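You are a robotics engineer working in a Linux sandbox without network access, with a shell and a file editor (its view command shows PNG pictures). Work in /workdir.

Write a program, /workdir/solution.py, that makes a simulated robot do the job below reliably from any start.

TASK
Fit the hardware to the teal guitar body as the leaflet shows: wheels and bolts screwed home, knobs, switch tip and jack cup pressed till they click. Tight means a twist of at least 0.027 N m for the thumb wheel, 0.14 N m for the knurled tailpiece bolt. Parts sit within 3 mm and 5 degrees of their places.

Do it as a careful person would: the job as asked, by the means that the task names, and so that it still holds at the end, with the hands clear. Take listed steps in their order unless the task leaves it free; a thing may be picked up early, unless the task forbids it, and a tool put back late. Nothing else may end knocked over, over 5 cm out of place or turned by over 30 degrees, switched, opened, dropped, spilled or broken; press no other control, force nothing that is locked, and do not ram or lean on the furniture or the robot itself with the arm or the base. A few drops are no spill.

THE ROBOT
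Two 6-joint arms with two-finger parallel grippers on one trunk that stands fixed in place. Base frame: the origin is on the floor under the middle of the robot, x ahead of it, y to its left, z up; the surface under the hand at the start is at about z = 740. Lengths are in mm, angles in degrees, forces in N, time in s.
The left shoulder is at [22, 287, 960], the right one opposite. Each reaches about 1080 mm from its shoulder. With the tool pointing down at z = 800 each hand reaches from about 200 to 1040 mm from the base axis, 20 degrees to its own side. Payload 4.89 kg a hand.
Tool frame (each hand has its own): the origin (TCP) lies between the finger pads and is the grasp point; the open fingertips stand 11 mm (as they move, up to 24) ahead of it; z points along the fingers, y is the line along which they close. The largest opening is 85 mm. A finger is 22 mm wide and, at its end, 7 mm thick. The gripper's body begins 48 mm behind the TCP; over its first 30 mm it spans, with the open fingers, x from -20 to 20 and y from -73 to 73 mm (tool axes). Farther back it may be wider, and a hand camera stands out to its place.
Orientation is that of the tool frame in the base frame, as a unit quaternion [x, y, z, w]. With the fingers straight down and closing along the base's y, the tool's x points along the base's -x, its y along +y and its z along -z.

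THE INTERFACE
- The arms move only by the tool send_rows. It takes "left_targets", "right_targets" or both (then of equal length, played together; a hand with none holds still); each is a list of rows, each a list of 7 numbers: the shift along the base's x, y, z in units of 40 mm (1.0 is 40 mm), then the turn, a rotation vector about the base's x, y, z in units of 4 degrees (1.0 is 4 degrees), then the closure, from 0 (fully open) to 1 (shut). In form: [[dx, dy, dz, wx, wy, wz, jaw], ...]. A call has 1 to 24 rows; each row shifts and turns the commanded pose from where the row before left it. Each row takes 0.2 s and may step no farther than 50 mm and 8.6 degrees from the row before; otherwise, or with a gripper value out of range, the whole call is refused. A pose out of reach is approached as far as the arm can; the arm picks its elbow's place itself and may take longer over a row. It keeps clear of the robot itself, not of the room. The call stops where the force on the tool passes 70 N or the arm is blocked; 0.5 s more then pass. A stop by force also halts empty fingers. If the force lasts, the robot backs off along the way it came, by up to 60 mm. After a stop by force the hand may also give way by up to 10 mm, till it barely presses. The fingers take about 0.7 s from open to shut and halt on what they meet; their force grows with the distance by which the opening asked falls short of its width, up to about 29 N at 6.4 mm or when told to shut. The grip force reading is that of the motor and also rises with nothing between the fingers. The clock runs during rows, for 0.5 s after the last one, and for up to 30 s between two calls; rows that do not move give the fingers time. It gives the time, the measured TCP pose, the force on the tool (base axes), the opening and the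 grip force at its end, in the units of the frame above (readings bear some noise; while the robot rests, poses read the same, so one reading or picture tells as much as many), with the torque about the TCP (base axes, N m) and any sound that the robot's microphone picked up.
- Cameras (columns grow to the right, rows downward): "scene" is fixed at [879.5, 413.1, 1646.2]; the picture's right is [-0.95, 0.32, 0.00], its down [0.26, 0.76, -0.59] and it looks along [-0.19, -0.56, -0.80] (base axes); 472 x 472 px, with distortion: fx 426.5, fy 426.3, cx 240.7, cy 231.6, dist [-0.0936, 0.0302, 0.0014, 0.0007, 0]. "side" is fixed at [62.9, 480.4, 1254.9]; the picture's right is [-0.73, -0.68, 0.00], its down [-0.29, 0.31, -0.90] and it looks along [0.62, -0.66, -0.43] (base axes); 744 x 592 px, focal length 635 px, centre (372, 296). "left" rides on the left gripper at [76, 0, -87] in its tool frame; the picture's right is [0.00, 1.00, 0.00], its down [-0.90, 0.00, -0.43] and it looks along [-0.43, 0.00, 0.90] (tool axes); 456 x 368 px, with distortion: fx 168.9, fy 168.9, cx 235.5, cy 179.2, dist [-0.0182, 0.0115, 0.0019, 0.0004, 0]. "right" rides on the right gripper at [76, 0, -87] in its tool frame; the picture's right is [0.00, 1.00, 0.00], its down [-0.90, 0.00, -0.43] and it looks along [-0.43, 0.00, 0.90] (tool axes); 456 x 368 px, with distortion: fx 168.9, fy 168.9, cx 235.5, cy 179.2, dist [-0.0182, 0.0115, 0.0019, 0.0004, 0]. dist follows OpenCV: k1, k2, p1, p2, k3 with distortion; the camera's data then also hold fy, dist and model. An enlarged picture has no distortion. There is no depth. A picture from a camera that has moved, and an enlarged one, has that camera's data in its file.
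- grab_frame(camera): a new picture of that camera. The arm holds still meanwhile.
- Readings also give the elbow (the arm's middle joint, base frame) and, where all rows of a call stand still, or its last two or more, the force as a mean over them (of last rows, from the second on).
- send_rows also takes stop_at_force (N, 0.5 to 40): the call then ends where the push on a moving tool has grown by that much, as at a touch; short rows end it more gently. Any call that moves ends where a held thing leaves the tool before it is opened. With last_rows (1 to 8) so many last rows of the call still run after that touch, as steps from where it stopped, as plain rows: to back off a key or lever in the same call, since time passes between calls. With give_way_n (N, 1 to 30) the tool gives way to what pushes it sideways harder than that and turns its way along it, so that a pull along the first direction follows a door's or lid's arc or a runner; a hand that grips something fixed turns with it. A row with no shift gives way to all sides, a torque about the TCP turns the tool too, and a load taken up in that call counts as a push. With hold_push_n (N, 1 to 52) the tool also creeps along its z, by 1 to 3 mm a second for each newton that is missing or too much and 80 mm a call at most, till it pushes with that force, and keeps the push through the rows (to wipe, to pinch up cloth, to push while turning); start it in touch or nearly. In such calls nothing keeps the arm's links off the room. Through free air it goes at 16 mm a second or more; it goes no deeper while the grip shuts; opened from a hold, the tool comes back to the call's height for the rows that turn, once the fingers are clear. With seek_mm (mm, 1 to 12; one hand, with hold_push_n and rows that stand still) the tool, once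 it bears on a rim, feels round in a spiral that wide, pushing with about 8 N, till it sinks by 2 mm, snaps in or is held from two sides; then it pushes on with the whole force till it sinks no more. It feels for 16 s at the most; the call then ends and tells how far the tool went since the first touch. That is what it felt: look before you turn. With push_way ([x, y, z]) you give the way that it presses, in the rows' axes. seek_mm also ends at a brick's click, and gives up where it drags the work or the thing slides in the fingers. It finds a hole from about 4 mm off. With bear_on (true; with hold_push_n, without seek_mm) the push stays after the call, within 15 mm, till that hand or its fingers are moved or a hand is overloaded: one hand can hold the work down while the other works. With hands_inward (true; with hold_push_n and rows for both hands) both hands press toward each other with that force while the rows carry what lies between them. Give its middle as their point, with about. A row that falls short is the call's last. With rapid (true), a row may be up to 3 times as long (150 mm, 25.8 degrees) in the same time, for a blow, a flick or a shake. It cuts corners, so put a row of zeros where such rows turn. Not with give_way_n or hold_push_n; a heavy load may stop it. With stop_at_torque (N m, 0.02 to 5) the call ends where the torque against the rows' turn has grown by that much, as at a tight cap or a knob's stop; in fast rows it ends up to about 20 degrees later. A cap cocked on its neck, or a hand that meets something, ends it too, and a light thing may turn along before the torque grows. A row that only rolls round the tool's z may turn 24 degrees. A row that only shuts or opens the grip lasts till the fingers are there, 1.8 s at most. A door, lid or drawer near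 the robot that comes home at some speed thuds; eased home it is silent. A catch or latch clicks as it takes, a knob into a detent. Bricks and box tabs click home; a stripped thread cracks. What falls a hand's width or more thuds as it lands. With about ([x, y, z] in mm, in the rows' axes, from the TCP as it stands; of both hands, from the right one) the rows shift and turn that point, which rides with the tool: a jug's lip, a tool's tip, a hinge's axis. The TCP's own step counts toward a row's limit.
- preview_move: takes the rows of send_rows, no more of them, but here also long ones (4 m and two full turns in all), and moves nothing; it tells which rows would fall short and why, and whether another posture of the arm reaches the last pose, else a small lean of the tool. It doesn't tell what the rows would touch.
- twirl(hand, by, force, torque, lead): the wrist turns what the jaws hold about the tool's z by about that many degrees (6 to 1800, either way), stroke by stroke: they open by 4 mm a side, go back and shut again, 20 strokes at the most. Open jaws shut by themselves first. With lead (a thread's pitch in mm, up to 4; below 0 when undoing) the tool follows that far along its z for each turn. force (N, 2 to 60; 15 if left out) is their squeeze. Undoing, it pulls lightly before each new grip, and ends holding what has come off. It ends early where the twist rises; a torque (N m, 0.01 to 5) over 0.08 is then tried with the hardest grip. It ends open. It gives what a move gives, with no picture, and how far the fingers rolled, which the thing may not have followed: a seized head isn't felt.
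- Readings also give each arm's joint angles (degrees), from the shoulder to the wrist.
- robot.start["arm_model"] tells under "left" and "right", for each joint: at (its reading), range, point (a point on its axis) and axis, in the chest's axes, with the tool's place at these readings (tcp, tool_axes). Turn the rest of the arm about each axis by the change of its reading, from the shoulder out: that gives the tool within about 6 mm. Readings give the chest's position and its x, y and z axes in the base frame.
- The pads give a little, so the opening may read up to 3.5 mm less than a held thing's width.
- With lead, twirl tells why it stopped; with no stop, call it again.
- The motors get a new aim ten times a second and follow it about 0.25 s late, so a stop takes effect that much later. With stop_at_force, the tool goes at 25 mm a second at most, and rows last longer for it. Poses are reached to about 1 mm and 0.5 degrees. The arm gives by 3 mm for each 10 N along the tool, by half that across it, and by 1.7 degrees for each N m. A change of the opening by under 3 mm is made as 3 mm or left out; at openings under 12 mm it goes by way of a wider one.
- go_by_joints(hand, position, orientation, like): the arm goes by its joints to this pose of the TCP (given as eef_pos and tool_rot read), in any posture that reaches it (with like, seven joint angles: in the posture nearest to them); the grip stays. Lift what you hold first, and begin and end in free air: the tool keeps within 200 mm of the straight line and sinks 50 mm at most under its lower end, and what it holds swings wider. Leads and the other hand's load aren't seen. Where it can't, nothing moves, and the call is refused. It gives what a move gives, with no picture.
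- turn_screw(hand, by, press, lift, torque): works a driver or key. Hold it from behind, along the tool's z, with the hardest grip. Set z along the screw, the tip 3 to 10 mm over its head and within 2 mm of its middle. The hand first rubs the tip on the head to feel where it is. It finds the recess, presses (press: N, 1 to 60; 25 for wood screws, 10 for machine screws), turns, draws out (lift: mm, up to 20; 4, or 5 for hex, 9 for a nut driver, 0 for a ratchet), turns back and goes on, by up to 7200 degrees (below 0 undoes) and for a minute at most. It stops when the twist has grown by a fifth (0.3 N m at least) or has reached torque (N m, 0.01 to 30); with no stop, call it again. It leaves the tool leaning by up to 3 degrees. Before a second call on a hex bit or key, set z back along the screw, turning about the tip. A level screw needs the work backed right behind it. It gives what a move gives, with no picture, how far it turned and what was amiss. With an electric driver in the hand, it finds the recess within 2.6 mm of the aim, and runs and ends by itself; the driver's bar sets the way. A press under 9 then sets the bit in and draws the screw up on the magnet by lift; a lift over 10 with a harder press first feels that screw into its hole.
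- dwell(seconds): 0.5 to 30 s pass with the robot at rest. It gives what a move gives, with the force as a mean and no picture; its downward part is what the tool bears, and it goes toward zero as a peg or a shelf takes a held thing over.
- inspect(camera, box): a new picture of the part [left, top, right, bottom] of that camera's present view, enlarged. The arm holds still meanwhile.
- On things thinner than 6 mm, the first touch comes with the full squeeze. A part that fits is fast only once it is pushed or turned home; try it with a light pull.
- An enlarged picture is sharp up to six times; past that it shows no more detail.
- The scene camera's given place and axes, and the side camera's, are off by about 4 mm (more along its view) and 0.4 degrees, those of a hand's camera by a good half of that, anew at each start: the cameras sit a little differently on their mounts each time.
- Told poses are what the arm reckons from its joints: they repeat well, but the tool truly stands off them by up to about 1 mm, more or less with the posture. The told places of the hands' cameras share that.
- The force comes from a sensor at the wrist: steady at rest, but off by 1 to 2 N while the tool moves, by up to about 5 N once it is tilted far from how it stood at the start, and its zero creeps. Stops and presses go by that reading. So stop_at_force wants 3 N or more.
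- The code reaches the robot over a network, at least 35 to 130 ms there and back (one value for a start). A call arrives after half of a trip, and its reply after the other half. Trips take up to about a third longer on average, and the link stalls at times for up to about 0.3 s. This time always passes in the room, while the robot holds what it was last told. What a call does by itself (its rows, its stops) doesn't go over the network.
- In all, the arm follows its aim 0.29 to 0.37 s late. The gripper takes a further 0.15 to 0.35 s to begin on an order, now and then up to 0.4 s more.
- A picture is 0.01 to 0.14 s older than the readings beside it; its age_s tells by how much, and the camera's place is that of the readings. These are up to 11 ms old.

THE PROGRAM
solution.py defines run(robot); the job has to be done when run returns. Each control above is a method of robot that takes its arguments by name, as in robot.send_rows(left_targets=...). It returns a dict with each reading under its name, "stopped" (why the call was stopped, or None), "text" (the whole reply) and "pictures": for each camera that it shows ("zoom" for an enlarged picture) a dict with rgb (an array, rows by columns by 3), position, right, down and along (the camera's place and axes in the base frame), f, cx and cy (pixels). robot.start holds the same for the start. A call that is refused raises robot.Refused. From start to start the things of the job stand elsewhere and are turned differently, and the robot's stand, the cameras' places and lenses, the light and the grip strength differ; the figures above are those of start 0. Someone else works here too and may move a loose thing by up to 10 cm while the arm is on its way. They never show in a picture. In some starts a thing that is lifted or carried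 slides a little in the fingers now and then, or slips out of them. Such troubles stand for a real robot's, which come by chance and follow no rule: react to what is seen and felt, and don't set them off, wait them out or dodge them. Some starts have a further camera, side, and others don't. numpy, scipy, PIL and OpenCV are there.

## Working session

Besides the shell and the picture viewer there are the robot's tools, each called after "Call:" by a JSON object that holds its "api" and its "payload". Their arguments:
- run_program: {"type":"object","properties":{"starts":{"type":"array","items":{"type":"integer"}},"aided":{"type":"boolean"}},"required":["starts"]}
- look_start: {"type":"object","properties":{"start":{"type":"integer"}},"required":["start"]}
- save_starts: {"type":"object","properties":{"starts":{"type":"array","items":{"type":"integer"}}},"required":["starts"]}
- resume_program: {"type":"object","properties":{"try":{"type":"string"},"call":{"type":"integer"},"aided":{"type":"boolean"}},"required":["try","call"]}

Start 0 reads:
time: 0.0
left_eef_pos: [541.9, 143.4, 1021.2]
left_tool_rot: [0.0, 1.0, -0.001, 0.001]
left_force: [0.0, 0.0, 0.0]
left_torque: [0.0, 0.0, 0.0]
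left_width: 85.2
left_grasp_force: 0.0
left_joint angles: [15.9, 8.8, 0.0, 98.6, 107.4, 90.0, 15.9]
left_elbow: [119.9, 396.2, 1380.1]
right_eef_pos: [591.2, -409.3, 1042.9]
right_tool_rot: [0.0, 1.0, 0.0, 0.0]
right_force: [0.0, 0.0, 0.0]
right_torque: [0.0, 0.0, 0.0]
right_width: 85.2
right_grasp_force: 0.1
right_joint angles: [-13.4, 4.7, 0.0, 99.8, 104.5, 90.0, -13.4]
right_elbow: [96.1, -421.0, 1383.9]
chest position: [0.0, -0.1, 960.0]
chest axes: [[1.0, 0.0, 0.0], [0.0, 1.0, 0.0], [0.0, 0.0, 1.0]]
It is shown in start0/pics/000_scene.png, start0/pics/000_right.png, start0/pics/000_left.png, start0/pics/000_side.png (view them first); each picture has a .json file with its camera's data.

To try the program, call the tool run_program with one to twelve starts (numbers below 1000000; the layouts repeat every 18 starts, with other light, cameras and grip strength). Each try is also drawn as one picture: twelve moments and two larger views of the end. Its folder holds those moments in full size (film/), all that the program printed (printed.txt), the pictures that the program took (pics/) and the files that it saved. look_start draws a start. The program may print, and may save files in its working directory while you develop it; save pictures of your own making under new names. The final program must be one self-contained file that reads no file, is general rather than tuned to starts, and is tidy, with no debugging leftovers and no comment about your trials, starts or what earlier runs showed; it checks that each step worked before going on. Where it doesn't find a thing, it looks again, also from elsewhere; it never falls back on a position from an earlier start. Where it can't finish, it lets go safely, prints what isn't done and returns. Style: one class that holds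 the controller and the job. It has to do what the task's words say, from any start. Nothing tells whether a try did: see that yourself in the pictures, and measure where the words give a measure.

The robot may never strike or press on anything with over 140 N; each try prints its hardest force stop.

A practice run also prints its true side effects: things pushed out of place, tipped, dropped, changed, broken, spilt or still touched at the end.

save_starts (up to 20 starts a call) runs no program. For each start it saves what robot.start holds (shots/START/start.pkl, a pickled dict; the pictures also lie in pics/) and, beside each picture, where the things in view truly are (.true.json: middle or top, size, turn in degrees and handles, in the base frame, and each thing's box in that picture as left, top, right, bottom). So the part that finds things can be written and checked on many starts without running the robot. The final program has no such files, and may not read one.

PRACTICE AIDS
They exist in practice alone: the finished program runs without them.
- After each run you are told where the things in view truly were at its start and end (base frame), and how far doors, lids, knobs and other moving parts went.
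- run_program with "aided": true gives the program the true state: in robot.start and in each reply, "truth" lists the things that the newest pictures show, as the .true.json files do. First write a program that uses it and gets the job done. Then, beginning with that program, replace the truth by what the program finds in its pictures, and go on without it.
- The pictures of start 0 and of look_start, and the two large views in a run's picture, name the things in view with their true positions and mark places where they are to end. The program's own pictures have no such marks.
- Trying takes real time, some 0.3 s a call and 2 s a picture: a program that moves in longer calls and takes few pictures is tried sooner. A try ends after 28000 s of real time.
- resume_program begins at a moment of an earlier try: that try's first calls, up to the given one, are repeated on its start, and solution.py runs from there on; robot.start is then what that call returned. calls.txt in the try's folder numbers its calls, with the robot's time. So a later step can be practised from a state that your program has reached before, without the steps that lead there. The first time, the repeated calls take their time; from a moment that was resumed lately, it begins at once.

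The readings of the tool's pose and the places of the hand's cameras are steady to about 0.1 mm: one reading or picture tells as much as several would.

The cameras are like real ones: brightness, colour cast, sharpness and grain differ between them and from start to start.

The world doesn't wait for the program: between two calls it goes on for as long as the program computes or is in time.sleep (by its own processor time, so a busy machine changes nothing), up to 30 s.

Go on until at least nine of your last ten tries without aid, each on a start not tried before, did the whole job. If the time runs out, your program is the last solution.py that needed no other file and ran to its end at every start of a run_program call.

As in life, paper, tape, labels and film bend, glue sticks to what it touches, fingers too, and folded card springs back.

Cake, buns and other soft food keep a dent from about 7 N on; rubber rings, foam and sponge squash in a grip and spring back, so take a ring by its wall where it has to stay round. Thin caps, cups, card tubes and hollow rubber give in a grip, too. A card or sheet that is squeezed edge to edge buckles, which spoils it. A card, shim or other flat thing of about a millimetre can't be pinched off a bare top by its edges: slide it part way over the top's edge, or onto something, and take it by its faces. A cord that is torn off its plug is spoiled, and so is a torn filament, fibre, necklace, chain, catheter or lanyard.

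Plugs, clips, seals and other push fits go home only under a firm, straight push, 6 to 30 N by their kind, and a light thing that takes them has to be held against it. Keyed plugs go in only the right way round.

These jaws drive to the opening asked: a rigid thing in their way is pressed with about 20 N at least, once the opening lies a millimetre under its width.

```bash
cd /workdir; ls -laR . | head -50; cat start0/pics/*.json | head -100; nproc; free -g; python3 -c "import cv2, numpy, scipy; print(cv2.__version__, numpy.__version__, scipy.__version__)"; python3 --version; pip list 2>/dev/null
```

```text
.:
total 16
drwxr-xr-x  4 agent agent 4096 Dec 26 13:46 .
drwxr-xr-x 22 root  root  4096 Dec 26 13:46 ..
drwxr-xr-x  2 agent agent 4096 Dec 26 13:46 pics
drwxr-xr-x  3 agent agent 4096 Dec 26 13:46 start0

./pics:
total 8
drwxr-xr-x 2 agent agent 4096 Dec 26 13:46 .
drwxr-xr-x 4 agent agent 4096 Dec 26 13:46 ..

./start0:
total 12
drwxr-xr-x 3 agent agent 4096 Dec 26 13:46 .
drwxr-xr-x 4 agent agent 4096 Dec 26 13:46 ..
drwxr-xr-x 2 agent agent 4096 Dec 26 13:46 pics

./start0/pics:
total 1412
drwxr-xr-x 2 agent agent   4096 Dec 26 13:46 .
drwxr-xr-x 3 agent agent   4096 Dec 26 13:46 ..
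-rw-r--r-- 1 agent agent    270 Jan  1  1970 000_left.json
-rw-r--r-- 1 agent agent 226772 Jan  1  1970 000_left.png
-rw-r--r-- 1 agent agent    274 Jan  1  1970 000_right.json
-rw-r--r-- 1 agent agent 234302 Jan  1  1970 000_right.png
-rw-r--r-- 1 agent agent    271 Jan  1  1970 000_scene.json
-rw-r--r-- 1 agent agent 364207 Jan  1  1970 000_scene.png
-rw-r--r-- 1 agent agent    195 Jan  1  1970 000_side.json
-rw-r--r-- 1 agent agent 588571 Jan  1  1970 000_side.png
{"position": [465.8, 142.9, 1107.9], "right": [0.0003, 1.0, -0.0019], "down": [0.9024, 0.0006, 0.431], "along": [0.431, -0.0018, -0.9024], "f": 168.9, "cx": 235.5, "cy": 179.2, "fy": 168.9, "dist": [-0.0182, 0.0115, 0.0019, 0.0004, 0], "model": "radial", "age_s": 0.019}{"position": [515.9, -408.9, 1129.8], "right": [-0.0003, 1.0, -0.0008], "down": [0.9032, 0.0007, 0.4293], "along": [0.4293, -0.0006, -0.9032], "f": 168.9, "cx": 235.5, "cy": 179.2, "fy": 168.9, "dist": [-0.0182, 0.0115, 0.0019, 0.0004, 0], "model": "radial", "age_s": 0.023}{"position": [879.5, 413.1, 1646.2], "right": [-0.947, 0.3211, 0.0], "down": [0.2581, 0.7614, -0.5947], "along": [-0.1909, -0.5632, -0.804], "f": 426.5, "cx": 240.7, "cy": 231.6, "fy": 426.3, "dist": [-0.0936, 0.0302, 0.0014, 0.0007, 0], "model": "radial", "age_s": 0.12}{"position": [62.9, 480.4, 1254.9], "right": [-0.7311, -0.6822, 0.0], "down": [-0.2932, 0.3143, -0.9029], "along": [0.616, -0.6601, -0.4298], "f": 634.7, "cx": 372.0, "cy": 296.0, "age_s": 0.131}2
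               total        used        free      shared  buff/cache   available
Mem:               3           0           3           0           0           3
Swap:              0           0           0
4.12.0 2.3.5 1.16.1
Python 3.13.15
```

View /workdir/start0/pics/000_scene.png

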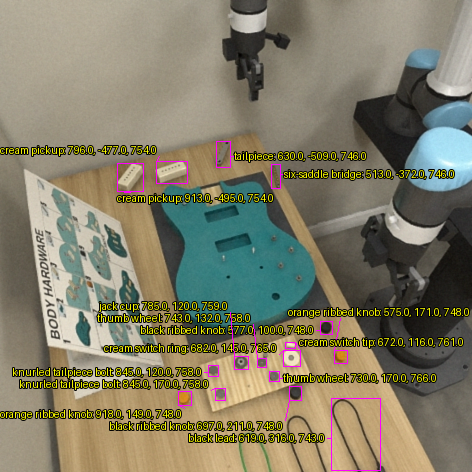

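View /workdir/start0/pics/000_right.png

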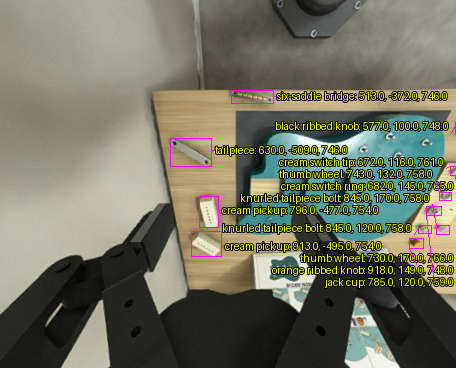

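View /workdir/start0/pics/000_left.png

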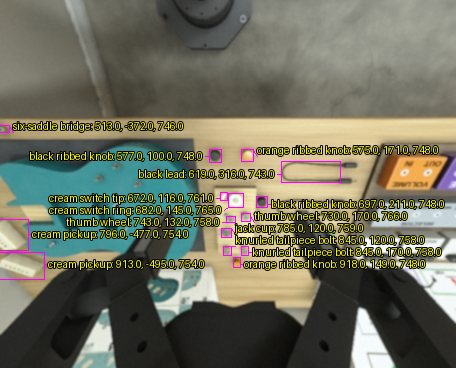

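View /workdir/start0/pics/000_side.png

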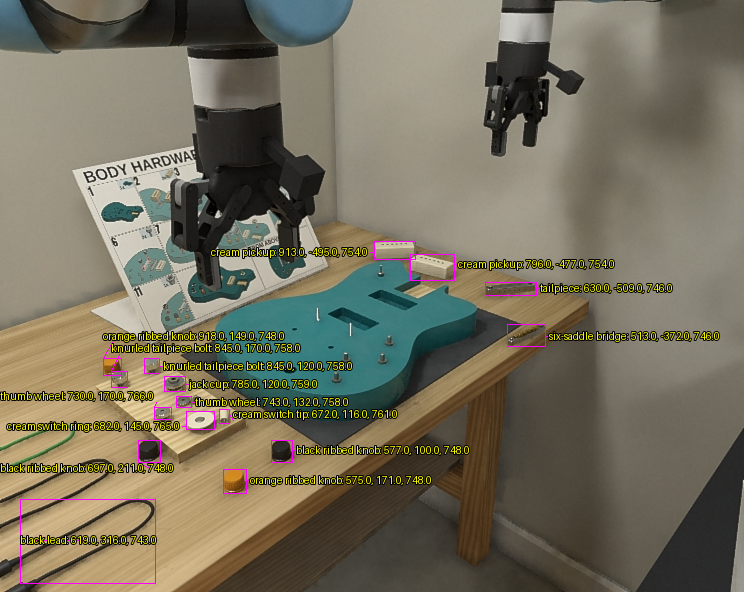

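Call:
{"api": "save_starts", "payload": {"starts": [0,1,2,3,4,5,6,7,8,9,10,11,12,13,14,15,16,17]}}

```text
shots/0: start.pkl, pics/000_scene.true.json, pics/000_right.true.json, pics/000_left.true.json, pics/000_side.true.json
shots/1: start.pkl, pics/000_scene.true.json, pics/000_right.true.json, pics/000_left.true.json, pics/000_side.true.json
shots/2: start.pkl, pics/000_scene.true.json, pics/000_right.true.json, pics/000_left.true.json, pics/000_side.true.json
shots/3: start.pkl, pics/000_scene.true.json, pics/000_right.true.json, pics/000_left.true.json, pics/000_side.true.json
shots/4: start.pkl, pics/000_scene.true.json, pics/000_right.true.json, pics/000_left.true.json, pics/000_side.true.json
shots/5: start.pkl, pics/000_scene.true.json, pics/000_right.true.json, pics/000_left.true.json, pics/000_side.true.json
shots/6: start.pkl, pics/000_scene.true.json, pics/000_right.true.json, pics/000_left.true.json, pics/000_side.true.json
shots/7: start.pkl, pics/000_scene.true.json, pics/000_right.true.json, pics/000_left.true.json, pics/000_side.true.json
shots/8: start.pkl, pics/000_scene.true.json, pics/000_right.true.json, pics/000_left.true.json, pics/000_side.true.json
shots/9: start.pkl, pics/000_scene.true.json, pics/000_right.true.json, pics/000_left.true.json, pics/000_side.true.json
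shots/10: start.pkl, pics/000_scene.true.json, pics/000_right.true.json, pics/000_left.true.json, pics/000_side.true.json
shots/11: start.pkl, pics/000_scene.true.json, pics/000_right.true.json, pics/000_left.true.json, pics/000_side.true.json
shots/12: start.pkl, pics/000_scene.true.json, pics/000_right.true.json, pics/000_left.true.json, pics/000_side.true.json
shots/13: start.pkl, pics/000_scene.true.json, pics/000_right.true.json, pics/000_left.true.json, pics/000_side.true.json
shots/14: start.pkl, pics/000_scene.true.json, pics/000_right.true.json, pics/000_left.true.json, pics/000_side.true.json
shots/15: start.pkl, pics/000_scene.true.json, pics/000_right.true.json, pics/000_left.true.json, pics/000_side.true.json
shots/16: start.pkl, pics/000_scene.true.json, pics/000_right.true.json, pics/000_left.true.json, pics/000_side.true.json
shots/17: start.pkl, pics/000_scene.true.json, pics/000_right.true.json, pics/000_left.true.json, pics/000_side.true.json
```

```bash
cd /workdir; ls -R shots/0; cat shots/0/pics/000_scene.true.json; echo; python3 -c "
import pickle
s=pickle.load(open('shots/0/start.pkl','rb'))
for k,v in s.items():
    if k=='pictures':
        for c,p in v.items(): print(c,{a:(b if a!='rgb' else b.shape) for a,b in p.items()})
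    else: print(k,':',v)
"
```

```text
shots/0:
pics
start.pkl

shots/0/pics:
000_left.json
000_left.png
000_left.true.json
000_right.json
000_right.png
000_right.true.json
000_scene.json
000_scene.png
000_scene.true.json
000_side.json
000_side.png
000_side.true.json
{"time_s": 0.0, "things": [{"name": "cream pickup", "centre": [913.0, -495.0, 754.0], "size": [35.0, 85.0, 28.0], "yaw": -41.0, "tilt": 0, "foot_top_z": [740.0, 768.0], "box": [117, 163, 143, 191]}, {"name": "cream pickup", "centre": [796.0, -477.0, 754.0], "size": [35.0, 85.0, 28.0], "yaw": 98.0, "tilt": 0, "foot_top_z": [740.0, 768.0], "box": [156, 161, 187, 183]}, {"name": "six-saddle bridge", "centre": [513.0, -372.0, 746.0], "size": [13.0, 88.0, 13.0], "yaw": 170.0, "tilt": 0, "foot_top_z": [740.0, 753.0], "box": [271, 164, 280, 188]}, {"name": "tailpiece", "centre": [630.0, -509.0, 746.0], "size": [18.0, 102.0, 13.0], "yaw": 146.0, "tilt": 0, "foot_top_z": [740.0, 753.0], "box": [216, 141, 230, 167]}, {"name": "cream switch ring", "centre": [682.0, 145.0, 765.0], "size": [35.0, 35.0, 2.0], "yaw": -90.0, "tilt": 0, "foot_top_z": [764.0, 766.0], "box": [283, 350, 300, 366]}, {"name": "thumb wheel", "centre": [730.0, 170.0, 766.0], "size": [20.0, 20.0, 5.0], "yaw": -90.0, "tilt": 0, "foot_top_z": [764.0, 769.0], "box": [269, 371, 279, 381]}, {"name": "knurled tailpiece bolt", "centre": [845.0, 170.0, 758.0], "size": [20.0, 20.0, 31.0], "yaw": -90.0, "tilt": 0, "foot_top_z": [743.0, 774.0], "box": [215, 388, 225, 400]}, {"name": "orange ribbed knob", "centre": [575.0, 171.0, 748.0], "size": [25.0, 25.0, 16.0], "yaw": -162.0, "tilt": 0, "foot_top_z": [740.0, 756.0], "box": [334, 350, 347, 363]}, {"name": "black ribbed knob", "centre": [577.0, 100.0, 748.0], "size": [25.0, 25.0, 16.0], "yaw": -2.0, "tilt":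 0, "foot_top_z": [740.0, 756.0], "box": [320, 321, 332, 334]}, {"name": "thumb wheel", "centre": [743.0, 132.0, 758.0], "size": [20.0, 20.0, 5.0], "yaw": -95.0, "tilt": 0, "foot_top_z": [756.0, 761.0], "box": [257, 358, 266, 367]}, {"name": "knurled tailpiece bolt", "centre": [845.0, 120.0, 758.0], "size": [20.0, 20.0, 31.0], "yaw": -90.0, "tilt": 0, "foot_top_z": [743.0, 774.0], "box": [208, 365, 218, 376]}, {"name": "orange ribbed knob", "centre": [918.0, 149.0, 748.0], "size": [25.0, 25.0, 16.0], "yaw": 89.0, "tilt": 0, "foot_top_z": [740.0, 756.0], "box": [178, 391, 191, 405]}, {"name": "black ribbed knob", "centre": [697.0, 211.0, 748.0], "size": [25.0, 25.0, 16.0], "yaw": 80.0, "tilt": 0, "foot_top_z": [740.0, 756.0], "box": [289, 386, 301, 400]}, {"name": "cream switch tip", "centre": [672.0, 116.0, 761.0], "size": [12.0, 12.0, 18.0], "yaw": 73.0, "tilt": 84, "foot_top_z": [753.0, 770.0], "box": [285, 342, 295, 348]}, {"name": "jack cup", "centre": [785.0, 120.0, 759.0], "size": [28.0, 28.0, 22.0], "yaw": -90.0, "tilt": 0, "foot_top_z": [748.0, 770.0], "box": [234, 356, 248, 369]}, {"name": "black lead", "centre": [619.0, 316.0, 743.0], "corners": [[600.0, 386.0, 746.0], [603.0, 261.0, 742.0], [635.0, 263.0, 742.0], [640.0, 386.0, 746.0]], "top_z": 746.0, "box": [331, 398, 380, 470]}]}
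stopped : None
text : time: 0.0
left_eef_pos: [541.9, 143.4, 1021.2]
left_tool_rot: [0.0, 1.0, -0.001, 0.001]
left_force: [0.0, 0.0, 0.0]
left_torque: [0.0, 0.0, 0.0]
left_width: 85.2
left_grasp_force: 0.0
left_joint angles: [15.9, 8.8, 0.0, 98.6, 107.4, 90.0, 15.9]
left_elbow: [119.9, 396.2, 1380.1]
right_eef_pos: [591.2, -409.3, 1042.9]
right_tool_rot: [0.0, 1.0, 0.0, 0.0]
right_force: [0.0, 0.0, 0.0]
right_torque: [0.0, 0.0, 0.0]
right_width: 85.2
right_grasp_force: 0.1
right_joint angles: [-13.4, 4.7, 0.0, 99.8, 104.5, 90.0, -13.4]
right_elbow: [96.1, -421.0, 1383.9]
chest position: [0.0, -0.1, 960.0]
chest axes: [[1.0, 0.0, 0.0], [0.0, 1.0, 0.0], [0.0, 0.0, 1.0]]
time : 0.0
left_eef_pos : [541.9, 143.4, 1021.2]
left_tool_rot : [0.0, 1.0, -0.001, 0.001]
left_force : [0.0, 0.0, 0.0]
left_torque : [0.0, 0.0, 0.0]
left_width : 85.2
left_grasp_force : 0.0
left_joint angles : [15.9, 8.8, 0.0, 98.6, 107.4, 90.0, 15.9]
left_elbow : [119.9, 396.2, 1380.1]
right_eef_pos : [591.2, -409.3, 1042.9]
right_tool_rot : [0.0, 1.0, 0.0, 0.0]
right_force : [0.0, 0.0, 0.0]
right_torque : [0.0, 0.0, 0.0]
right_width : 85.2
right_grasp_force : 0.1
right_joint angles : [-13.4, 4.7, 0.0, 99.8, 104.5, 90.0, -13.4]
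right_elbow : [96.1, -421.0, 1383.9]
chest position : [0.0, -0.1, 960.0]
chest axes : [[1.0, 0.0, 0.0], [0.0, 1.0, 0.0], [0.0, 0.0, 1.0]]
scene {'position': array([ 879.5,  413.1, 1646.2]), 'right': array([-0.947 ,  0.3211,  0.    ]), 'down': array([ 0.2581,  0.7614, -0.5947]), 'along': array([-0.1909, -0.5632, -0.804 ]), 'f': 426.5, 'cx': 240.7, 'cy': 231.6, 'fy': 426.3, 'dist': array([-0.0936,  0.0302,  0.0014,  0.0007,  0.    ]), 'model': 'radial', 'age_s': 0.12, 'rgb': (472, 472, 3)}
right {'position': array([ 515.9, -408.9, 1129.8]), 'right': array([-3.e-04,  1.e+00, -8.e-04]), 'down': array([9.032e-01, 7.000e-04, 4.293e-01]), 'along': array([ 4.293e-01, -6.000e-04, -9.032e-01]), 'f': 168.9, 'cx': 235.5, 'cy': 179.2, 'fy': 168.9, 'dist': array([-0.0182,  0.0115,  0.0019,  0.0004,  0.    ]), 'model': 'radial', 'age_s': 0.023, 'rgb': (368, 456, 3)}
left {'position': array([ 465.8,  142.9, 1107.9]), 'right': array([ 3.0e-04,  1.0e+00, -1.9e-03]), 'down': array([9.024e-01, 6.000e-04, 4.310e-01]), 'along': array([ 0.431 , -0.0018, -0.9024]), 'f': 168.9, 'cx': 235.5, 'cy': 179.2, 'fy': 168.9, 'dist': array([-0.0182,  0.0115,  0.0019,  0.0004,  0.    ]), 'model': 'radial', 'age_s': 0.019, 'rgb': (368, 456, 3)}
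side {'position': array([  62.9,  480.4, 1254.9]), 'right': array([-0.7311, -0.6822,  0.    ]), 'down': array([-0.2932,  0.3143, -0.9029]), 'along': array([ 0.616 , -0.6601, -0.4298]), 'f': 634.7, 'cx': 372.0, 'cy': 296.0, 'age_s': 0.131, 'rgb': (592, 744, 3)}
arm_model : {'left': {'at': [15.89, 8.76, 0.0, 98.59, 107.43, 89.96, 15.85], 'range': [[-170.0, 170.0], [-95.0, 112.0], [0.0, 0.0], [2.0, 164.0], [-66.0, 273.0], [-170.0, 170.0], [-175.0, 175.0]], 'point': [[60.0, 420.0, 0.0], [22.2, 287.3, 0.0], [22.2, 287.3, 0.0], [120.4, 395.5, 420.0], [480.2, 293.1, 303.1], [445.4, 170.9, 303.1], [541.7, 143.4, 203.3]], 'axis': [[0.0, 0.0, -1.0], [0.2739, 0.9618, 0.0], [0.0, 0.0, 0.0], [0.2739, 0.9618, 0.0], [-0.2739, -0.9618, 0.0], [0.9618, -0.2739, 0.0014], [-0.0011, 0.0011, 1.0]], 'slides': [False, False, False, False, False, False, False], 'tcp': [541.9, 143.3, 61.2], 'tool_axes': [[-1.0, 0.0008, -0.0011], [0.0008, 1.0, -0.0011], [0.0011, -0.0011, -1.0]]}, 'right': {'at': [-13.45, 4.71, 0.0, 99.82, 104.49, 90.0, -13.44], 'range': [[-170.0, 170.0], [-95.0, 112.0], [0.0, 0.0], [2.0, 164.0], [-66.0, 273.0], [-170.0, 170.0], [-175.0, 175.0]], 'point': [[60.0, -420.0, 0.0], [92.1, -285.8, 0.0], [92.1, -285.8, 0.0], [95.5, -421.3, 423.6], [464.6, -509.5, 325.2], [494.1, -386.0, 325.2], [591.3, -409.3, 225.2]], 'axis': [[0.0, 0.0, 1.0], [0.2325, 0.9726, 0.0], [0.0, 0.0, 0.0], [0.2325, 0.9726, 0.0], [-0.2325, -0.9726, 0.0], [-0.9726, 0.2325, 0.0007], [-0.0007, 0.0001, -1.0]], 'slides': [False, False, False, False, False, False, False], 'tcp': [591.2, -409.3, 83.1], 'tool_axes': [[-1.0, 0.0001, 0.0007], [0.0001, 1.0, 0.0001], [-0.0007, 0.0001, -1.0]]}}
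```

```bash
cd /workdir; mkdir -p tmp; cat > tmp/mont.py <<'E'
import sys, pickle, cv2, numpy as np
cam=sys.argv[1]; ids=[int(a) for a in sys.argv[3:]]
ims=[]
for i in ids:
    s=pickle.load(open(f'shots/{i}/start.pkl','rb'))
    p=s['pictures'].get(cam)
    im=p['rgb'].copy()
    cv2.putText(im,str(i),(5,25),0,0.9,(255,0,0),2)
    ims.append(im)
h=max(i.shape[0] for i in ims); w=max(i.shape[1] for i in ims)
n=3
rows=[]
while len(ims)%n: ims.append(np.zeros((h,w,3),np.uint8))
ims=[np.pad(i,((0,h-i.shape[0]),(0,w-i.shape[1]),(0,0))) for i in ims]
out=np.vstack([np.hstack(ims[k:k+n]) for k in range(0,len(ims),n)])
cv2.imwrite(sys.argv[2],out[...,::-1])
E
python3 tmp/mont.py scene tmp/m1.png 0 1 2 3 4 5 6 7 8; python3 tmp/mont.py scene tmp/m2.png 9 10 11 12 13 14 15 16 17
python3 -c "
import pickle
for i in range(18):
    s=pickle.load(open(f'shots/{i}/start.pkl','rb'))
    print(i,s['left_eef_pos'],s['right_eef_pos'],s['chest position'],{c:(p['rgb'].shape[:2],p['f']) for c,p in s['pictures'].items()}, s['pictures']['scene']['position'])
"
```

```text
0 [541.9, 143.4, 1021.2] [591.2, -409.3, 1042.9] [0.0, -0.1, 960.0] {'scene': ((472, 472), 426.5), 'right': ((368, 456), 168.9), 'left': ((368, 456), 168.9), 'side': ((592, 744), 634.7)} [ 879.5  413.1 1646.2]
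1 [555.1, 76.1, 1078.4] [488.9, -394.0, 1011.2] [0.1, -0.1, 960.0] {'scene': ((472, 472), 431.9), 'right': ((368, 456), 168.9), 'left': ((368, 456), 168.9), 'side': ((592, 744), 684.9)} [ 906.2  433.1 1442.7]
2 [551.2, 101.3, 1094.8] [435.9, -353.1, 1069.2] [0.1, -0.0, 960.0] {'scene': ((472, 472), 433.6), 'right': ((368, 456), 168.9), 'left': ((368, 456), 168.9), 'side': ((592, 744), 813.3)} [ 966.4  587.1 1437.8]
3 [554.0, 84.3, 1098.9] [648.9, -478.2, 1083.5] [0.0, -0.1, 960.0] {'scene': ((472, 472), 446.3), 'right': ((368, 456), 168.9), 'left': ((368, 456), 168.9), 'side': ((592, 744), 813.3)} [ 853.2  505.6 1457.3]
4 [560.3, 24.0, 1077.0] [559.7, -472.9, 1056.3] [-0.1, 0.0, 960.0] {'scene': ((472, 472), 447.2), 'right': ((368, 456), 168.9), 'left': ((368, 456), 168.9), 'side': ((592, 744), 716.0)} [1074.8  311.7 1609.4]
5 [604.5, 62.0, 1009.4] [580.4, -447.0, 1019.3] [0.1, 0.0, 959.8] {'scene': ((472, 472), 564.5), 'right': ((368, 456), 168.9), 'left': ((368, 456), 168.9), 'side': ((592, 744), 813.3)} [ 819.8  571.  1908.8]
6 [560.0, 24.4, 1049.6] [507.6, -353.1, 1065.2] [0.0, -0.2, 960.1] {'scene': ((472, 472), 428.4), 'right': ((368, 456), 168.9), 'left': ((368, 456), 168.9), 'side': ((592, 744), 813.3)} [1006.4  383.8 1555.3]
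7 [553.7, 87.0, 1014.5] [623.9, -506.1, 1003.4] [0.1, 0.0, 960.2] {'scene': ((472, 472), 428.4), 'right': ((368, 456), 168.9), 'left': ((368, 456), 168.9), 'side': ((592, 744), 647.4)} [ 789.3  387.6 1611.9]
8 [551.5, 100.6, 1088.1] [600.9, -365.7, 1044.3] [-0.1, -0.1, 959.9] {'scene': ((472, 472), 442.6), 'right': ((368, 456), 168.9), 'left': ((368, 456), 168.9), 'side': ((592, 744), 813.3)} [ 649.3  645.1 1521.7]
9 [645.2, 126.9, 1034.5] [498.2, -334.7, 1063.3] [-0.1, 0.1, 960.2] {'scene': ((472, 472), 573.5), 'right': ((368, 456), 168.9), 'left': ((368, 456), 168.9), 'side': ((592, 744), 813.3)} [ 847.3  867.  1672. ]
10 [544.9, 130.6, 1051.2] [562.1, -287.2, 1063.7] [0.0, -0.1, 960.0] {'scene': ((472, 472), 543.3), 'right': ((368, 456), 168.9), 'left': ((368, 456), 168.9), 'side': ((592, 744), 630.9)} [ 836.3  722.9 1868.1]
11 [671.0, 241.7, 1041.2] [643.2, -299.0, 1058.4] [-0.0, 0.1, 960.0] {'scene': ((472, 472), 463.6), 'right': ((368, 456), 168.9), 'left': ((368, 456), 168.9), 'side': ((592, 744), 813.3)} [ 838.4  679.4 1390.4]
12 [560.5, -11.9, 1038.3] [515.5, -434.0, 1053.7] [-0.1, -0.1, 959.9] {'scene': ((472, 472), 455.0), 'right': ((368, 456), 168.9), 'left': ((368, 456), 168.9), 'side': ((592, 744), 813.3)} [ 761.5  538.1 1380.8]
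13 [552.0, 96.5, 1100.8] [608.8, -325.9, 1067.0] [-0.1, -0.1, 959.9] {'scene': ((472, 472), 573.5), 'right': ((368, 456), 168.9), 'left': ((368, 456), 168.9), 'side': ((592, 744), 741.5)} [ 761.8  866.7 1778.6]
14 [530.7, 178.6, 1009.1] [541.0, -356.3, 1081.5] [-0.1, 0.1, 960.1] {'scene': ((472, 472), 403.7), 'right': ((368, 456), 168.9), 'left': ((368, 456), 168.9), 'side': ((592, 744), 708.4)} [ 753.4  391.4 1660.9]
15 [472.5, -38.6, 1103.1] [412.5, -507.3, 1070.9] [-0.0, 0.0, 959.9] {'scene': ((472, 472), 435.0), 'right': ((368, 456), 168.9), 'left': ((368, 456), 168.9), 'side': ((592, 744), 813.3)} [ 636.3  304.  1593.1]
16 [546.4, 123.5, 1093.8] [460.8, -319.2, 1019.2] [-0.0, 0.0, 960.0] {'scene': ((472, 472), 435.7), 'right': ((368, 456), 168.9), 'left': ((368, 456), 168.9), 'side': ((592, 744), 813.3)} [ 971.2  346.1 1686.6]
17 [697.2, 222.3, 1007.7] [602.1, -415.2, 1017.5] [-0.2, 0.1, 960.0] {'scene': ((472, 472), 573.5), 'right': ((368, 456), 168.9), 'left': ((368, 456), 168.9), 'side': ((592, 744), 729.9)} [  95.   724.7 1773.8]
```

View /workdir/tmp/m1.png

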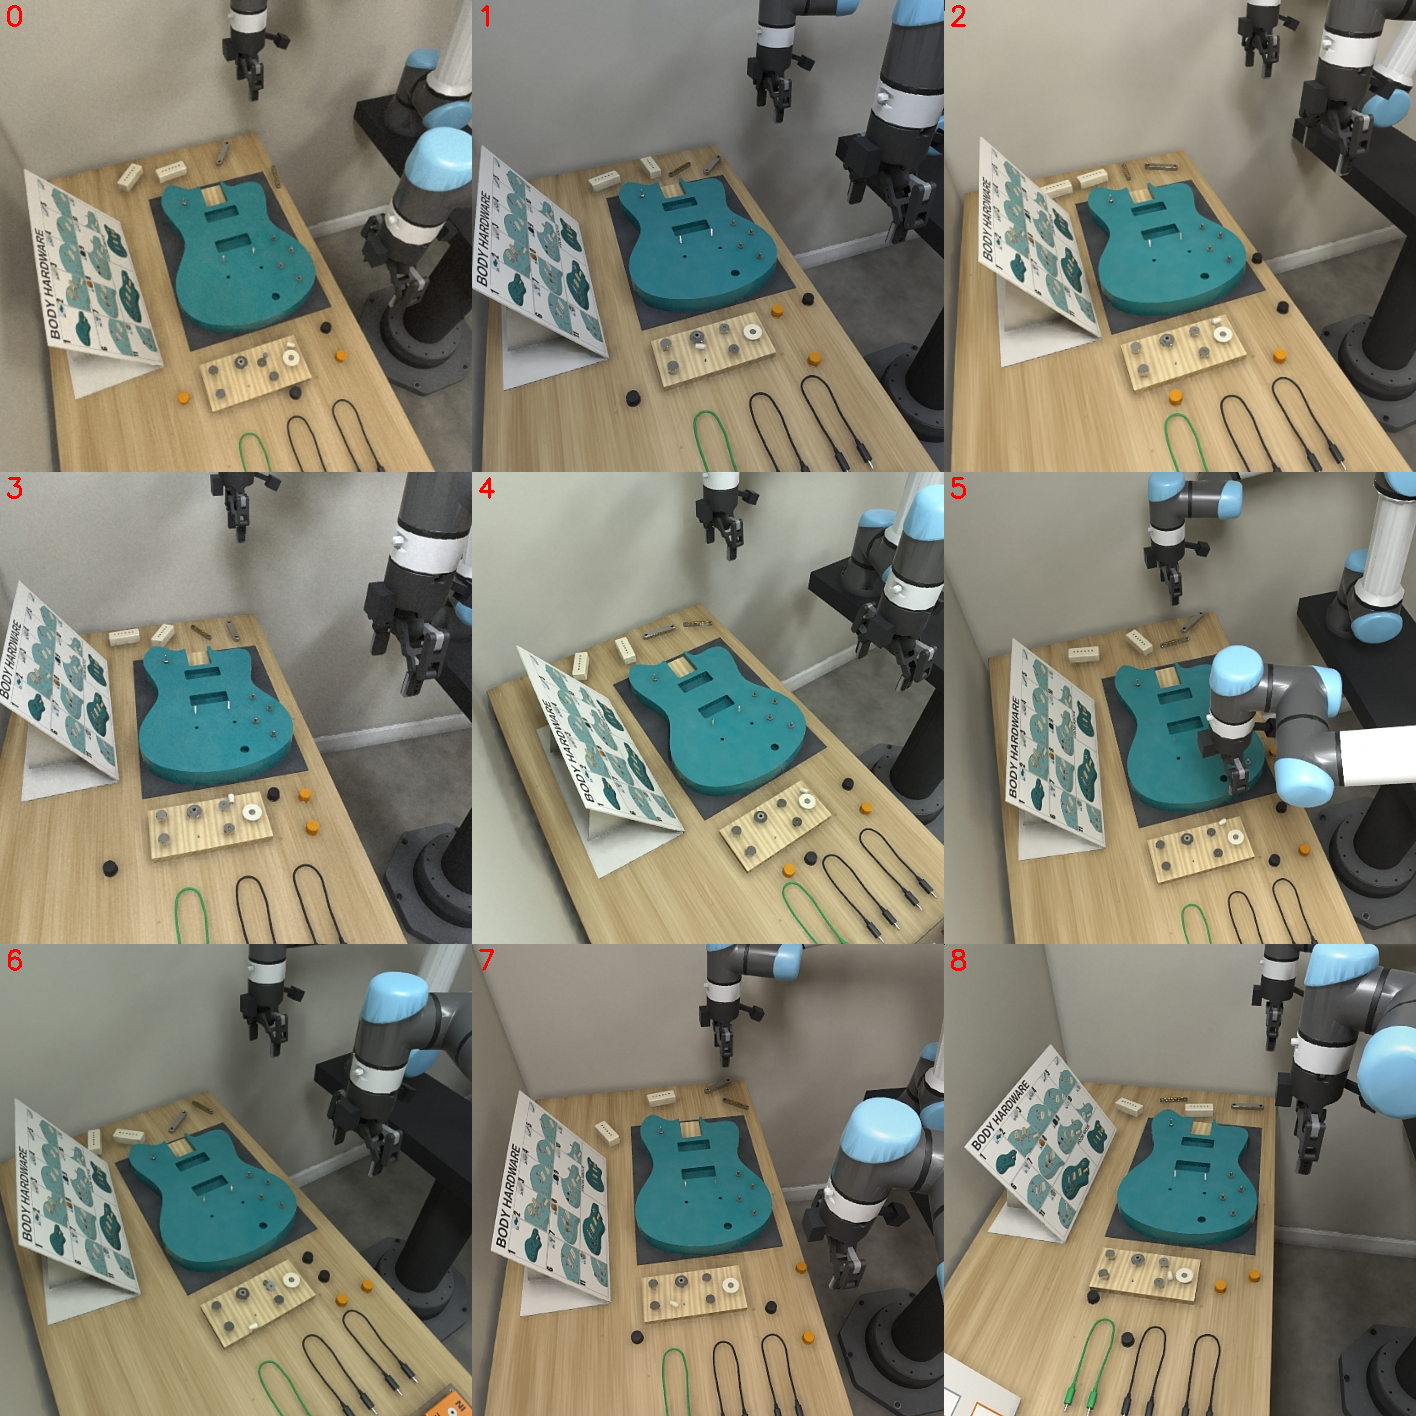

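View /workdir/tmp/m2.png

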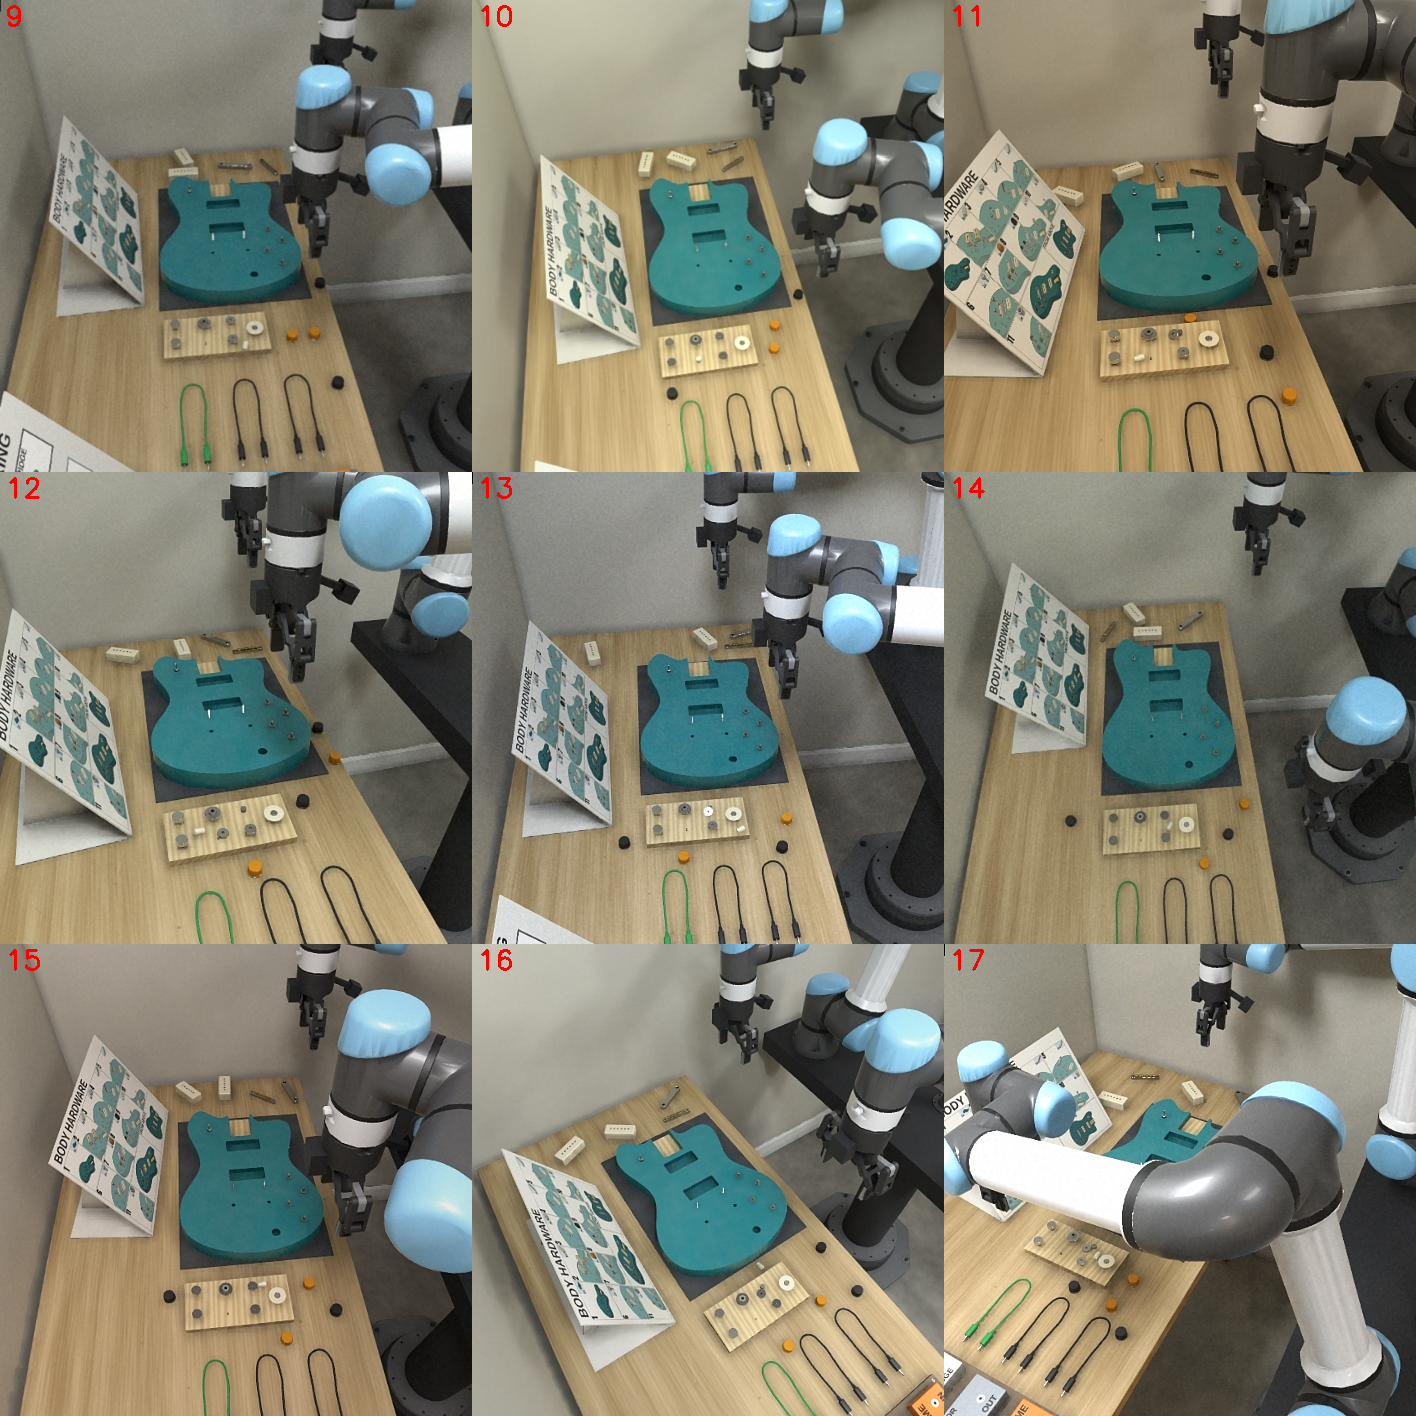

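```bash
cd /workdir; python3 -c "
import json,glob
for i in range(18):
    T={}
    for f in glob.glob(f'shots/{i}/pics/*.true.json'):
        d=json.load(open(f))
        for t in d['things']:
            T[(t['name'],tuple(t['centre']))]=t
        extra=[k for k in d if k not in('time_s','things')]
    print('==',i,extra)
    for k in sorted(T):
        t=T[k]
        print('   ',t['name'],t['centre'],t.get('yaw'),t.get('tilt'),t.get('foot_top_z'),[k for k in t if k not in ('name','centre','size','yaw','tilt','foot_top_z','box')])
" > tmp/truth18.txt; head -120 tmp/truth18.txt
```

```text
== 0 []
    black lead [619.0, 316.0, 743.0] None None None ['corners', 'top_z']
    black ribbed knob [577.0, 100.0, 748.0] -2.0 0 [740.0, 756.0] []
    black ribbed knob [697.0, 211.0, 748.0] 80.0 0 [740.0, 756.0] []
    cream pickup [796.0, -477.0, 754.0] 98.0 0 [740.0, 768.0] []
    cream pickup [913.0, -495.0, 754.0] -41.0 0 [740.0, 768.0] []
    cream switch ring [682.0, 145.0, 765.0] -90.0 0 [764.0, 766.0] []
    cream switch tip [672.0, 116.0, 761.0] 73.0 84 [753.0, 770.0] []
    jack cup [785.0, 120.0, 759.0] -90.0 0 [748.0, 770.0] []
    knurled tailpiece bolt [845.0, 120.0, 758.0] -90.0 0 [743.0, 774.0] []
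    knurled tailpiece bolt [845.0, 170.0, 758.0] -90.0 0 [743.0, 774.0] []
    orange ribbed knob [575.0, 171.0, 748.0] -162.0 0 [740.0, 756.0] []
    orange ribbed knob [918.0, 149.0, 748.0] 89.0 0 [740.0, 756.0] []
    six-saddle bridge [513.0, -372.0, 746.0] 170.0 0 [740.0, 753.0] []
    tailpiece [630.0, -509.0, 746.0] 146.0 0 [740.0, 753.0] []
    thumb wheel [730.0, 170.0, 766.0] -90.0 0 [764.0, 769.0] []
    thumb wheel [743.0, 132.0, 758.0] -95.0 0 [756.0, 761.0] []
== 1 []
    black ribbed knob [534.0, -53.0, 748.0] 16.0 0 [740.0, 756.0] []
    black ribbed knob [925.0, 44.0, 748.0] -29.0 0 [740.0, 756.0] []
    cream pickup [734.0, -644.0, 754.0] 8.0 0 [740.0, 768.0] []
    cream pickup [873.0, -621.0, 754.0] 106.0 0 [740.0, 768.0] []
    cream switch ring [682.0, -5.0, 765.0] -90.0 0 [764.0, 766.0] []
    cream switch tip [784.0, -9.0, 761.0] -136.0 84 [753.0, 770.0] []
    jack cup [785.0, -30.0, 759.0] -90.0 0 [748.0, 770.0] []
    knurled tailpiece bolt [845.0, -30.0, 758.0] -90.0 0 [743.0, 774.0] []
    knurled tailpiece bolt [845.0, 20.0, 758.0] -90.0 0 [743.0, 774.0] []
    orange ribbed knob [592.0, 79.0, 748.0] -108.0 0 [740.0, 756.0] []
    orange ribbed knob [609.0, -46.0, 748.0] -67.0 0 [740.0, 756.0] []
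    six-saddle bridge [652.0, -620.0, 746.0] 119.0 0 [740.0, 753.0] []
    tailpiece [554.0, -608.0, 746.0] -44.0 0 [740.0, 753.0] []
    teal guitar body [710.0, -322.0, 775.0] -90.0 0 [743.0, 807.0] []
    thumb wheel [730.0, -30.0, 766.0] -90.0 0 [764.0, 769.0] []
    thumb wheel [730.0, 20.0, 766.0] -90.0 0 [764.0, 769.0] []
== 2 []
    black lead [669.0, 316.0, 743.0] None None None ['corners', 'top_z']
    black ribbed knob [566.0, -36.0, 748.0] 79.0 0 [740.0, 756.0] []
    black ribbed knob [583.0, 115.0, 748.0] 81.0 0 [740.0, 756.0] []
    cream pickup [864.0, -493.0, 754.0] -79.0 0 [740.0, 768.0] []
    cream pickup [970.0, -473.0, 754.0] 99.0 0 [740.0, 768.0] []
    cream switch ring [732.0, 145.0, 765.0] -90.0 0 [764.0, 766.0] []
    cream switch tip [731.0, 109.0, 761.0] -98.0 84 [753.0, 770.0] []
    jack cup [835.0, 120.0, 759.0] -90.0 0 [748.0, 770.0] []
    knurled tailpiece bolt [895.0, 120.0, 758.0] -90.0 0 [743.0, 774.0] []
    knurled tailpiece bolt [895.0, 170.0, 758.0] -90.0 0 [743.0, 774.0] []
    orange ribbed knob [647.0, 216.0, 748.0] 86.0 0 [740.0, 756.0] []
    orange ribbed knob [855.0, 228.0, 748.0] -128.0 0 [740.0, 756.0] []
    six-saddle bridge [760.0, -510.0, 746.0] 178.0 0 [740.0, 753.0] []
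    tailpiece [655.0, -495.0, 746.0] 64.0 0 [740.0, 753.0] []
    thumb wheel [780.0, 120.0, 766.0] -90.0 0 [764.0, 769.0] []
    thumb wheel [780.0, 170.0, 766.0] -90.0 0 [764.0, 769.0] []
== 3 []
    black lead [669.0, 216.0, 743.0] None None None ['corners', 'top_z']
    black ribbed knob [678.0, 2.0, 748.0] -142.0 0 [740.0, 756.0] []
    black ribbed knob [992.0, 94.0, 748.0] 118.0 0 [740.0, 756.0] []
    cream pickup [840.0, -592.0, 754.0] 150.0 0 [740.0, 768.0] []
    cream pickup [948.0, -609.0, 754.0] -87.0 0 [740.0, 768.0] []
    cream switch ring [732.0, 45.0, 765.0] -90.0 0 [764.0, 766.0] []
    cream switch tip [763.0, 4.0, 761.0] 155.0 84 [753.0, 770.0] []
    jack cup [835.0, 20.0, 759.0] -90.0 0 [748.0, 770.0] []
    knurled tailpiece bolt [895.0, 20.0, 758.0] -90.0 0 [743.0, 774.0] []
    knurled tailpiece bolt [895.0, 70.0, 758.0] -90.0 0 [743.0, 774.0] []
    orange ribbed knob [620.0, 18.0, 748.0] -88.0 0 [740.0, 756.0] []
    orange ribbed knob [630.0, 90.0, 748.0] 75.0 0 [740.0, 756.0] []
    six-saddle bridge [730.0, -600.0, 746.0] -150.0 0 [740.0, 753.0] []
    tailpiece [639.0, -585.0, 746.0] 4.0 0 [740.0, 753.0] []
    thumb wheel [780.0, 20.0, 766.0] -90.0 0 [764.0, 769.0] []
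    thumb wheel [780.0, 70.0, 766.0] -90.0 0 [764.0, 769.0] []
== 4 []
    black lead [619.0, 216.0, 743.0] None None None ['corners', 'top_z']
    black ribbed knob [571.0, 57.0, 748.0] -80.0 0 [740.0, 756.0] []
    black ribbed knob [748.0, 140.0, 748.0] 171.0 0 [740.0, 756.0] []
    cream pickup [800.0, -593.0, 754.0] -7.0 0 [740.0, 768.0] []
    cream pickup [929.0, -605.0, 754.0] 153.0 0 [740.0, 768.0] []
    cream switch ring [682.0, 45.0, 765.0] -90.0 0 [764.0, 766.0] []
    cream switch tip [670.0, 22.0, 761.0] -136.0 84 [753.0, 770.0] []
    jack cup [785.0, 20.0, 759.0] -90.0 0 [748.0, 770.0] []
    knurled tailpiece bolt [845.0, 20.0, 758.0] -90.0 0 [743.0, 774.0] []
    knurled tailpiece bolt [845.0, 70.0, 758.0] -90.0 0 [743.0, 774.0] []
    orange ribbed knob [580.0, 122.0, 748.0] 134.0 0 [740.0, 756.0] []
    orange ribbed knob [800.0, 136.0, 748.0] -98.0 0 [740.0, 756.0] []
    six-saddle bridge [565.0, -589.0, 746.0] -120.0 0 [740.0, 753.0] []
    tailpiece [680.0, -618.0, 746.0] -96.0 0 [740.0, 753.0] []
    thumb wheel [730.0, 20.0, 766.0] -90.0 0 [764.0, 769.0] []
    thumb wheel [730.0, 70.0, 766.0] -90.0 0 [764.0, 769.0] []
== 5 []
    black lead [619.0, 266.0, 743.0] None None None ['corners', 'top_z']
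    black ribbed knob [453.0, 47.0, 748.0] -26.0 0 [740.0, 756.0] []
    black ribbed knob [515.0, 162.0, 748.0] -138.0 0 [740.0, 756.0] []
    cream pickup [651.0, -548.0, 754.0] 24.0 0 [740.0, 768.0] []
    cream pickup [811.0, -547.0, 754.0] 80.0 0 [740.0, 768.0] []
    cream switch ring [582.0, 95.0, 765.0] -90.0 0 [764.0, 766.0] []
    cream switch tip [597.0, 51.0, 761.0] -57.0 84 [753.0, 770.0] []
    jack cup [685.0, 70.0, 759.0] -90.0 0 [748.0, 770.0] []
    knurled tailpiece bolt [745.0, 70.0, 758.0] -90.0 0 [743.0, 774.0] []
    knurled tailpiece bolt [745.0, 120.0, 758.0] -90.0 0 [743.0, 774.0] []
    orange ribbed knob [415.0, -99.0, 748.0] 130.0 0 [740.0, 756.0] []
    orange ribbed knob [443.0, 159.0, 748.0] -6.0 0 [740.0, 756.0] []
    six-saddle bridge [551.0, -530.0, 746.0] 94.0 0 [740.0, 753.0] []
    tailpiece [479.0, -594.0, 746.0] -53.0 0 [740.0, 753.0] []
    thumb wheel [630.0, 70.0, 766.0] -90.0 0 [764.0, 769.0] []
    thumb wheel [630.0, 120.0, 766.0] -90.0 0 [764.0, 769.0] []
== 6 []
    black lead [619.0, 216.0, 743.0] None None None ['corners', 'top_z']
    black ribbed knob [609.0, 66.0, 748.0] -140.0 0 [740.0, 756.0] []
    black ribbed knob [611.0, 10.0, 748.0] -40.0 0 [740.0, 756.0] []
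    cream pickup [811.0, -571.0, 754.0] -132.0 0 [740.0, 768.0] []
    cream pickup [903.0, -602.0, 754.0] -16.0 0 [740.0, 768.0] []
    cream switch ring [682.0, 45.0, 765.0] -90.0 0 [764.0, 766.0] []
    cream switch tip [801.0, 89.0, 762.0] 85.0 84 [752.0, 771.0] []
    jack cup [785.0, 20.0, 759.0] -90.0 0 [748.0, 770.0] []
    knurled tailpiece bolt [845.0, 20.0, 758.0] -90.0 0 [743.0, 774.0] []
    knurled tailpiece bolt [845.0, 70.0, 758.0] -90.0 0 [743.0, 774.0] []
    orange ribbed knob [546.0, 133.0, 748.0] 135.0 0 [740.0, 756.0] []
    orange ribbed knob [613.0, 130.0, 748.0] 52.0 0 [740.0, 756.0] []
    six-saddle bridge [562.0, -598.0, 746.0] -162.0 0 [740.0, 753.0] []
    tailpiece [658.0, -571.0, 746.0] 129.0 0 [740.0, 753.0] []
    thumb wheel [726.0, 33.0, 762.0] -96.0 25 [755.0, 770.0] []
    thumb wheel [730.0, 70.0, 766.0] -90.0 0 [764.0, 769.0] []
== 7 []
```

```bash
cd /workdir; cat > solution.py <<'E'
import numpy as np, cv2
from scipy.spatial.transform import Rotation as R

def run(robot):
    st=robot.start
    def goto(hand,p,rot,jaw=0):
        nonlocal st
        p0=np.array(st[hand+'_eef_pos']); r0=R.from_quat(st[hand+'_tool_rot'])
        d=np.array(p)-p0; w=(rot*r0.inv()).as_rotvec(degrees=True)
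        n=int(max(np.ceil(np.linalg.norm(d)/40),np.ceil(np.linalg.norm(w)/8),1))
        st=robot.send_rows(**{hand+'_targets':[list(d/n/40)+list(w/n/4)+[jaw]]*n})
        print(st['text']); print(list(st['pictures'].keys()))
    r=robot.inspect(camera='side',box=[60,130,340,350])
    print(r['text']); print({k:(v if k!='rgb' else v.shape) for k,v in r['pictures']['zoom'].items()})
    down=R.from_quat([0,1,0,0])
    goto('left',[600,300,1050],down)
    goto('right',[780,-150,1000],R.from_euler('y',-25,degrees=True)*down)
    r=robot.grab_frame(camera='right')
    print(r['text'])
    for box in ([100,0,400,260],[120,20,250,130],[230,20,360,130],[120,110,250,220],[230,110,360,220]):
        r=robot.inspect(camera='right',box=box)
        print(r['text']); print({k:(v if k!='rgb' else v.shape) for k,v in r['pictures']['zoom'].items()})
E
```

```text
(no output)
```

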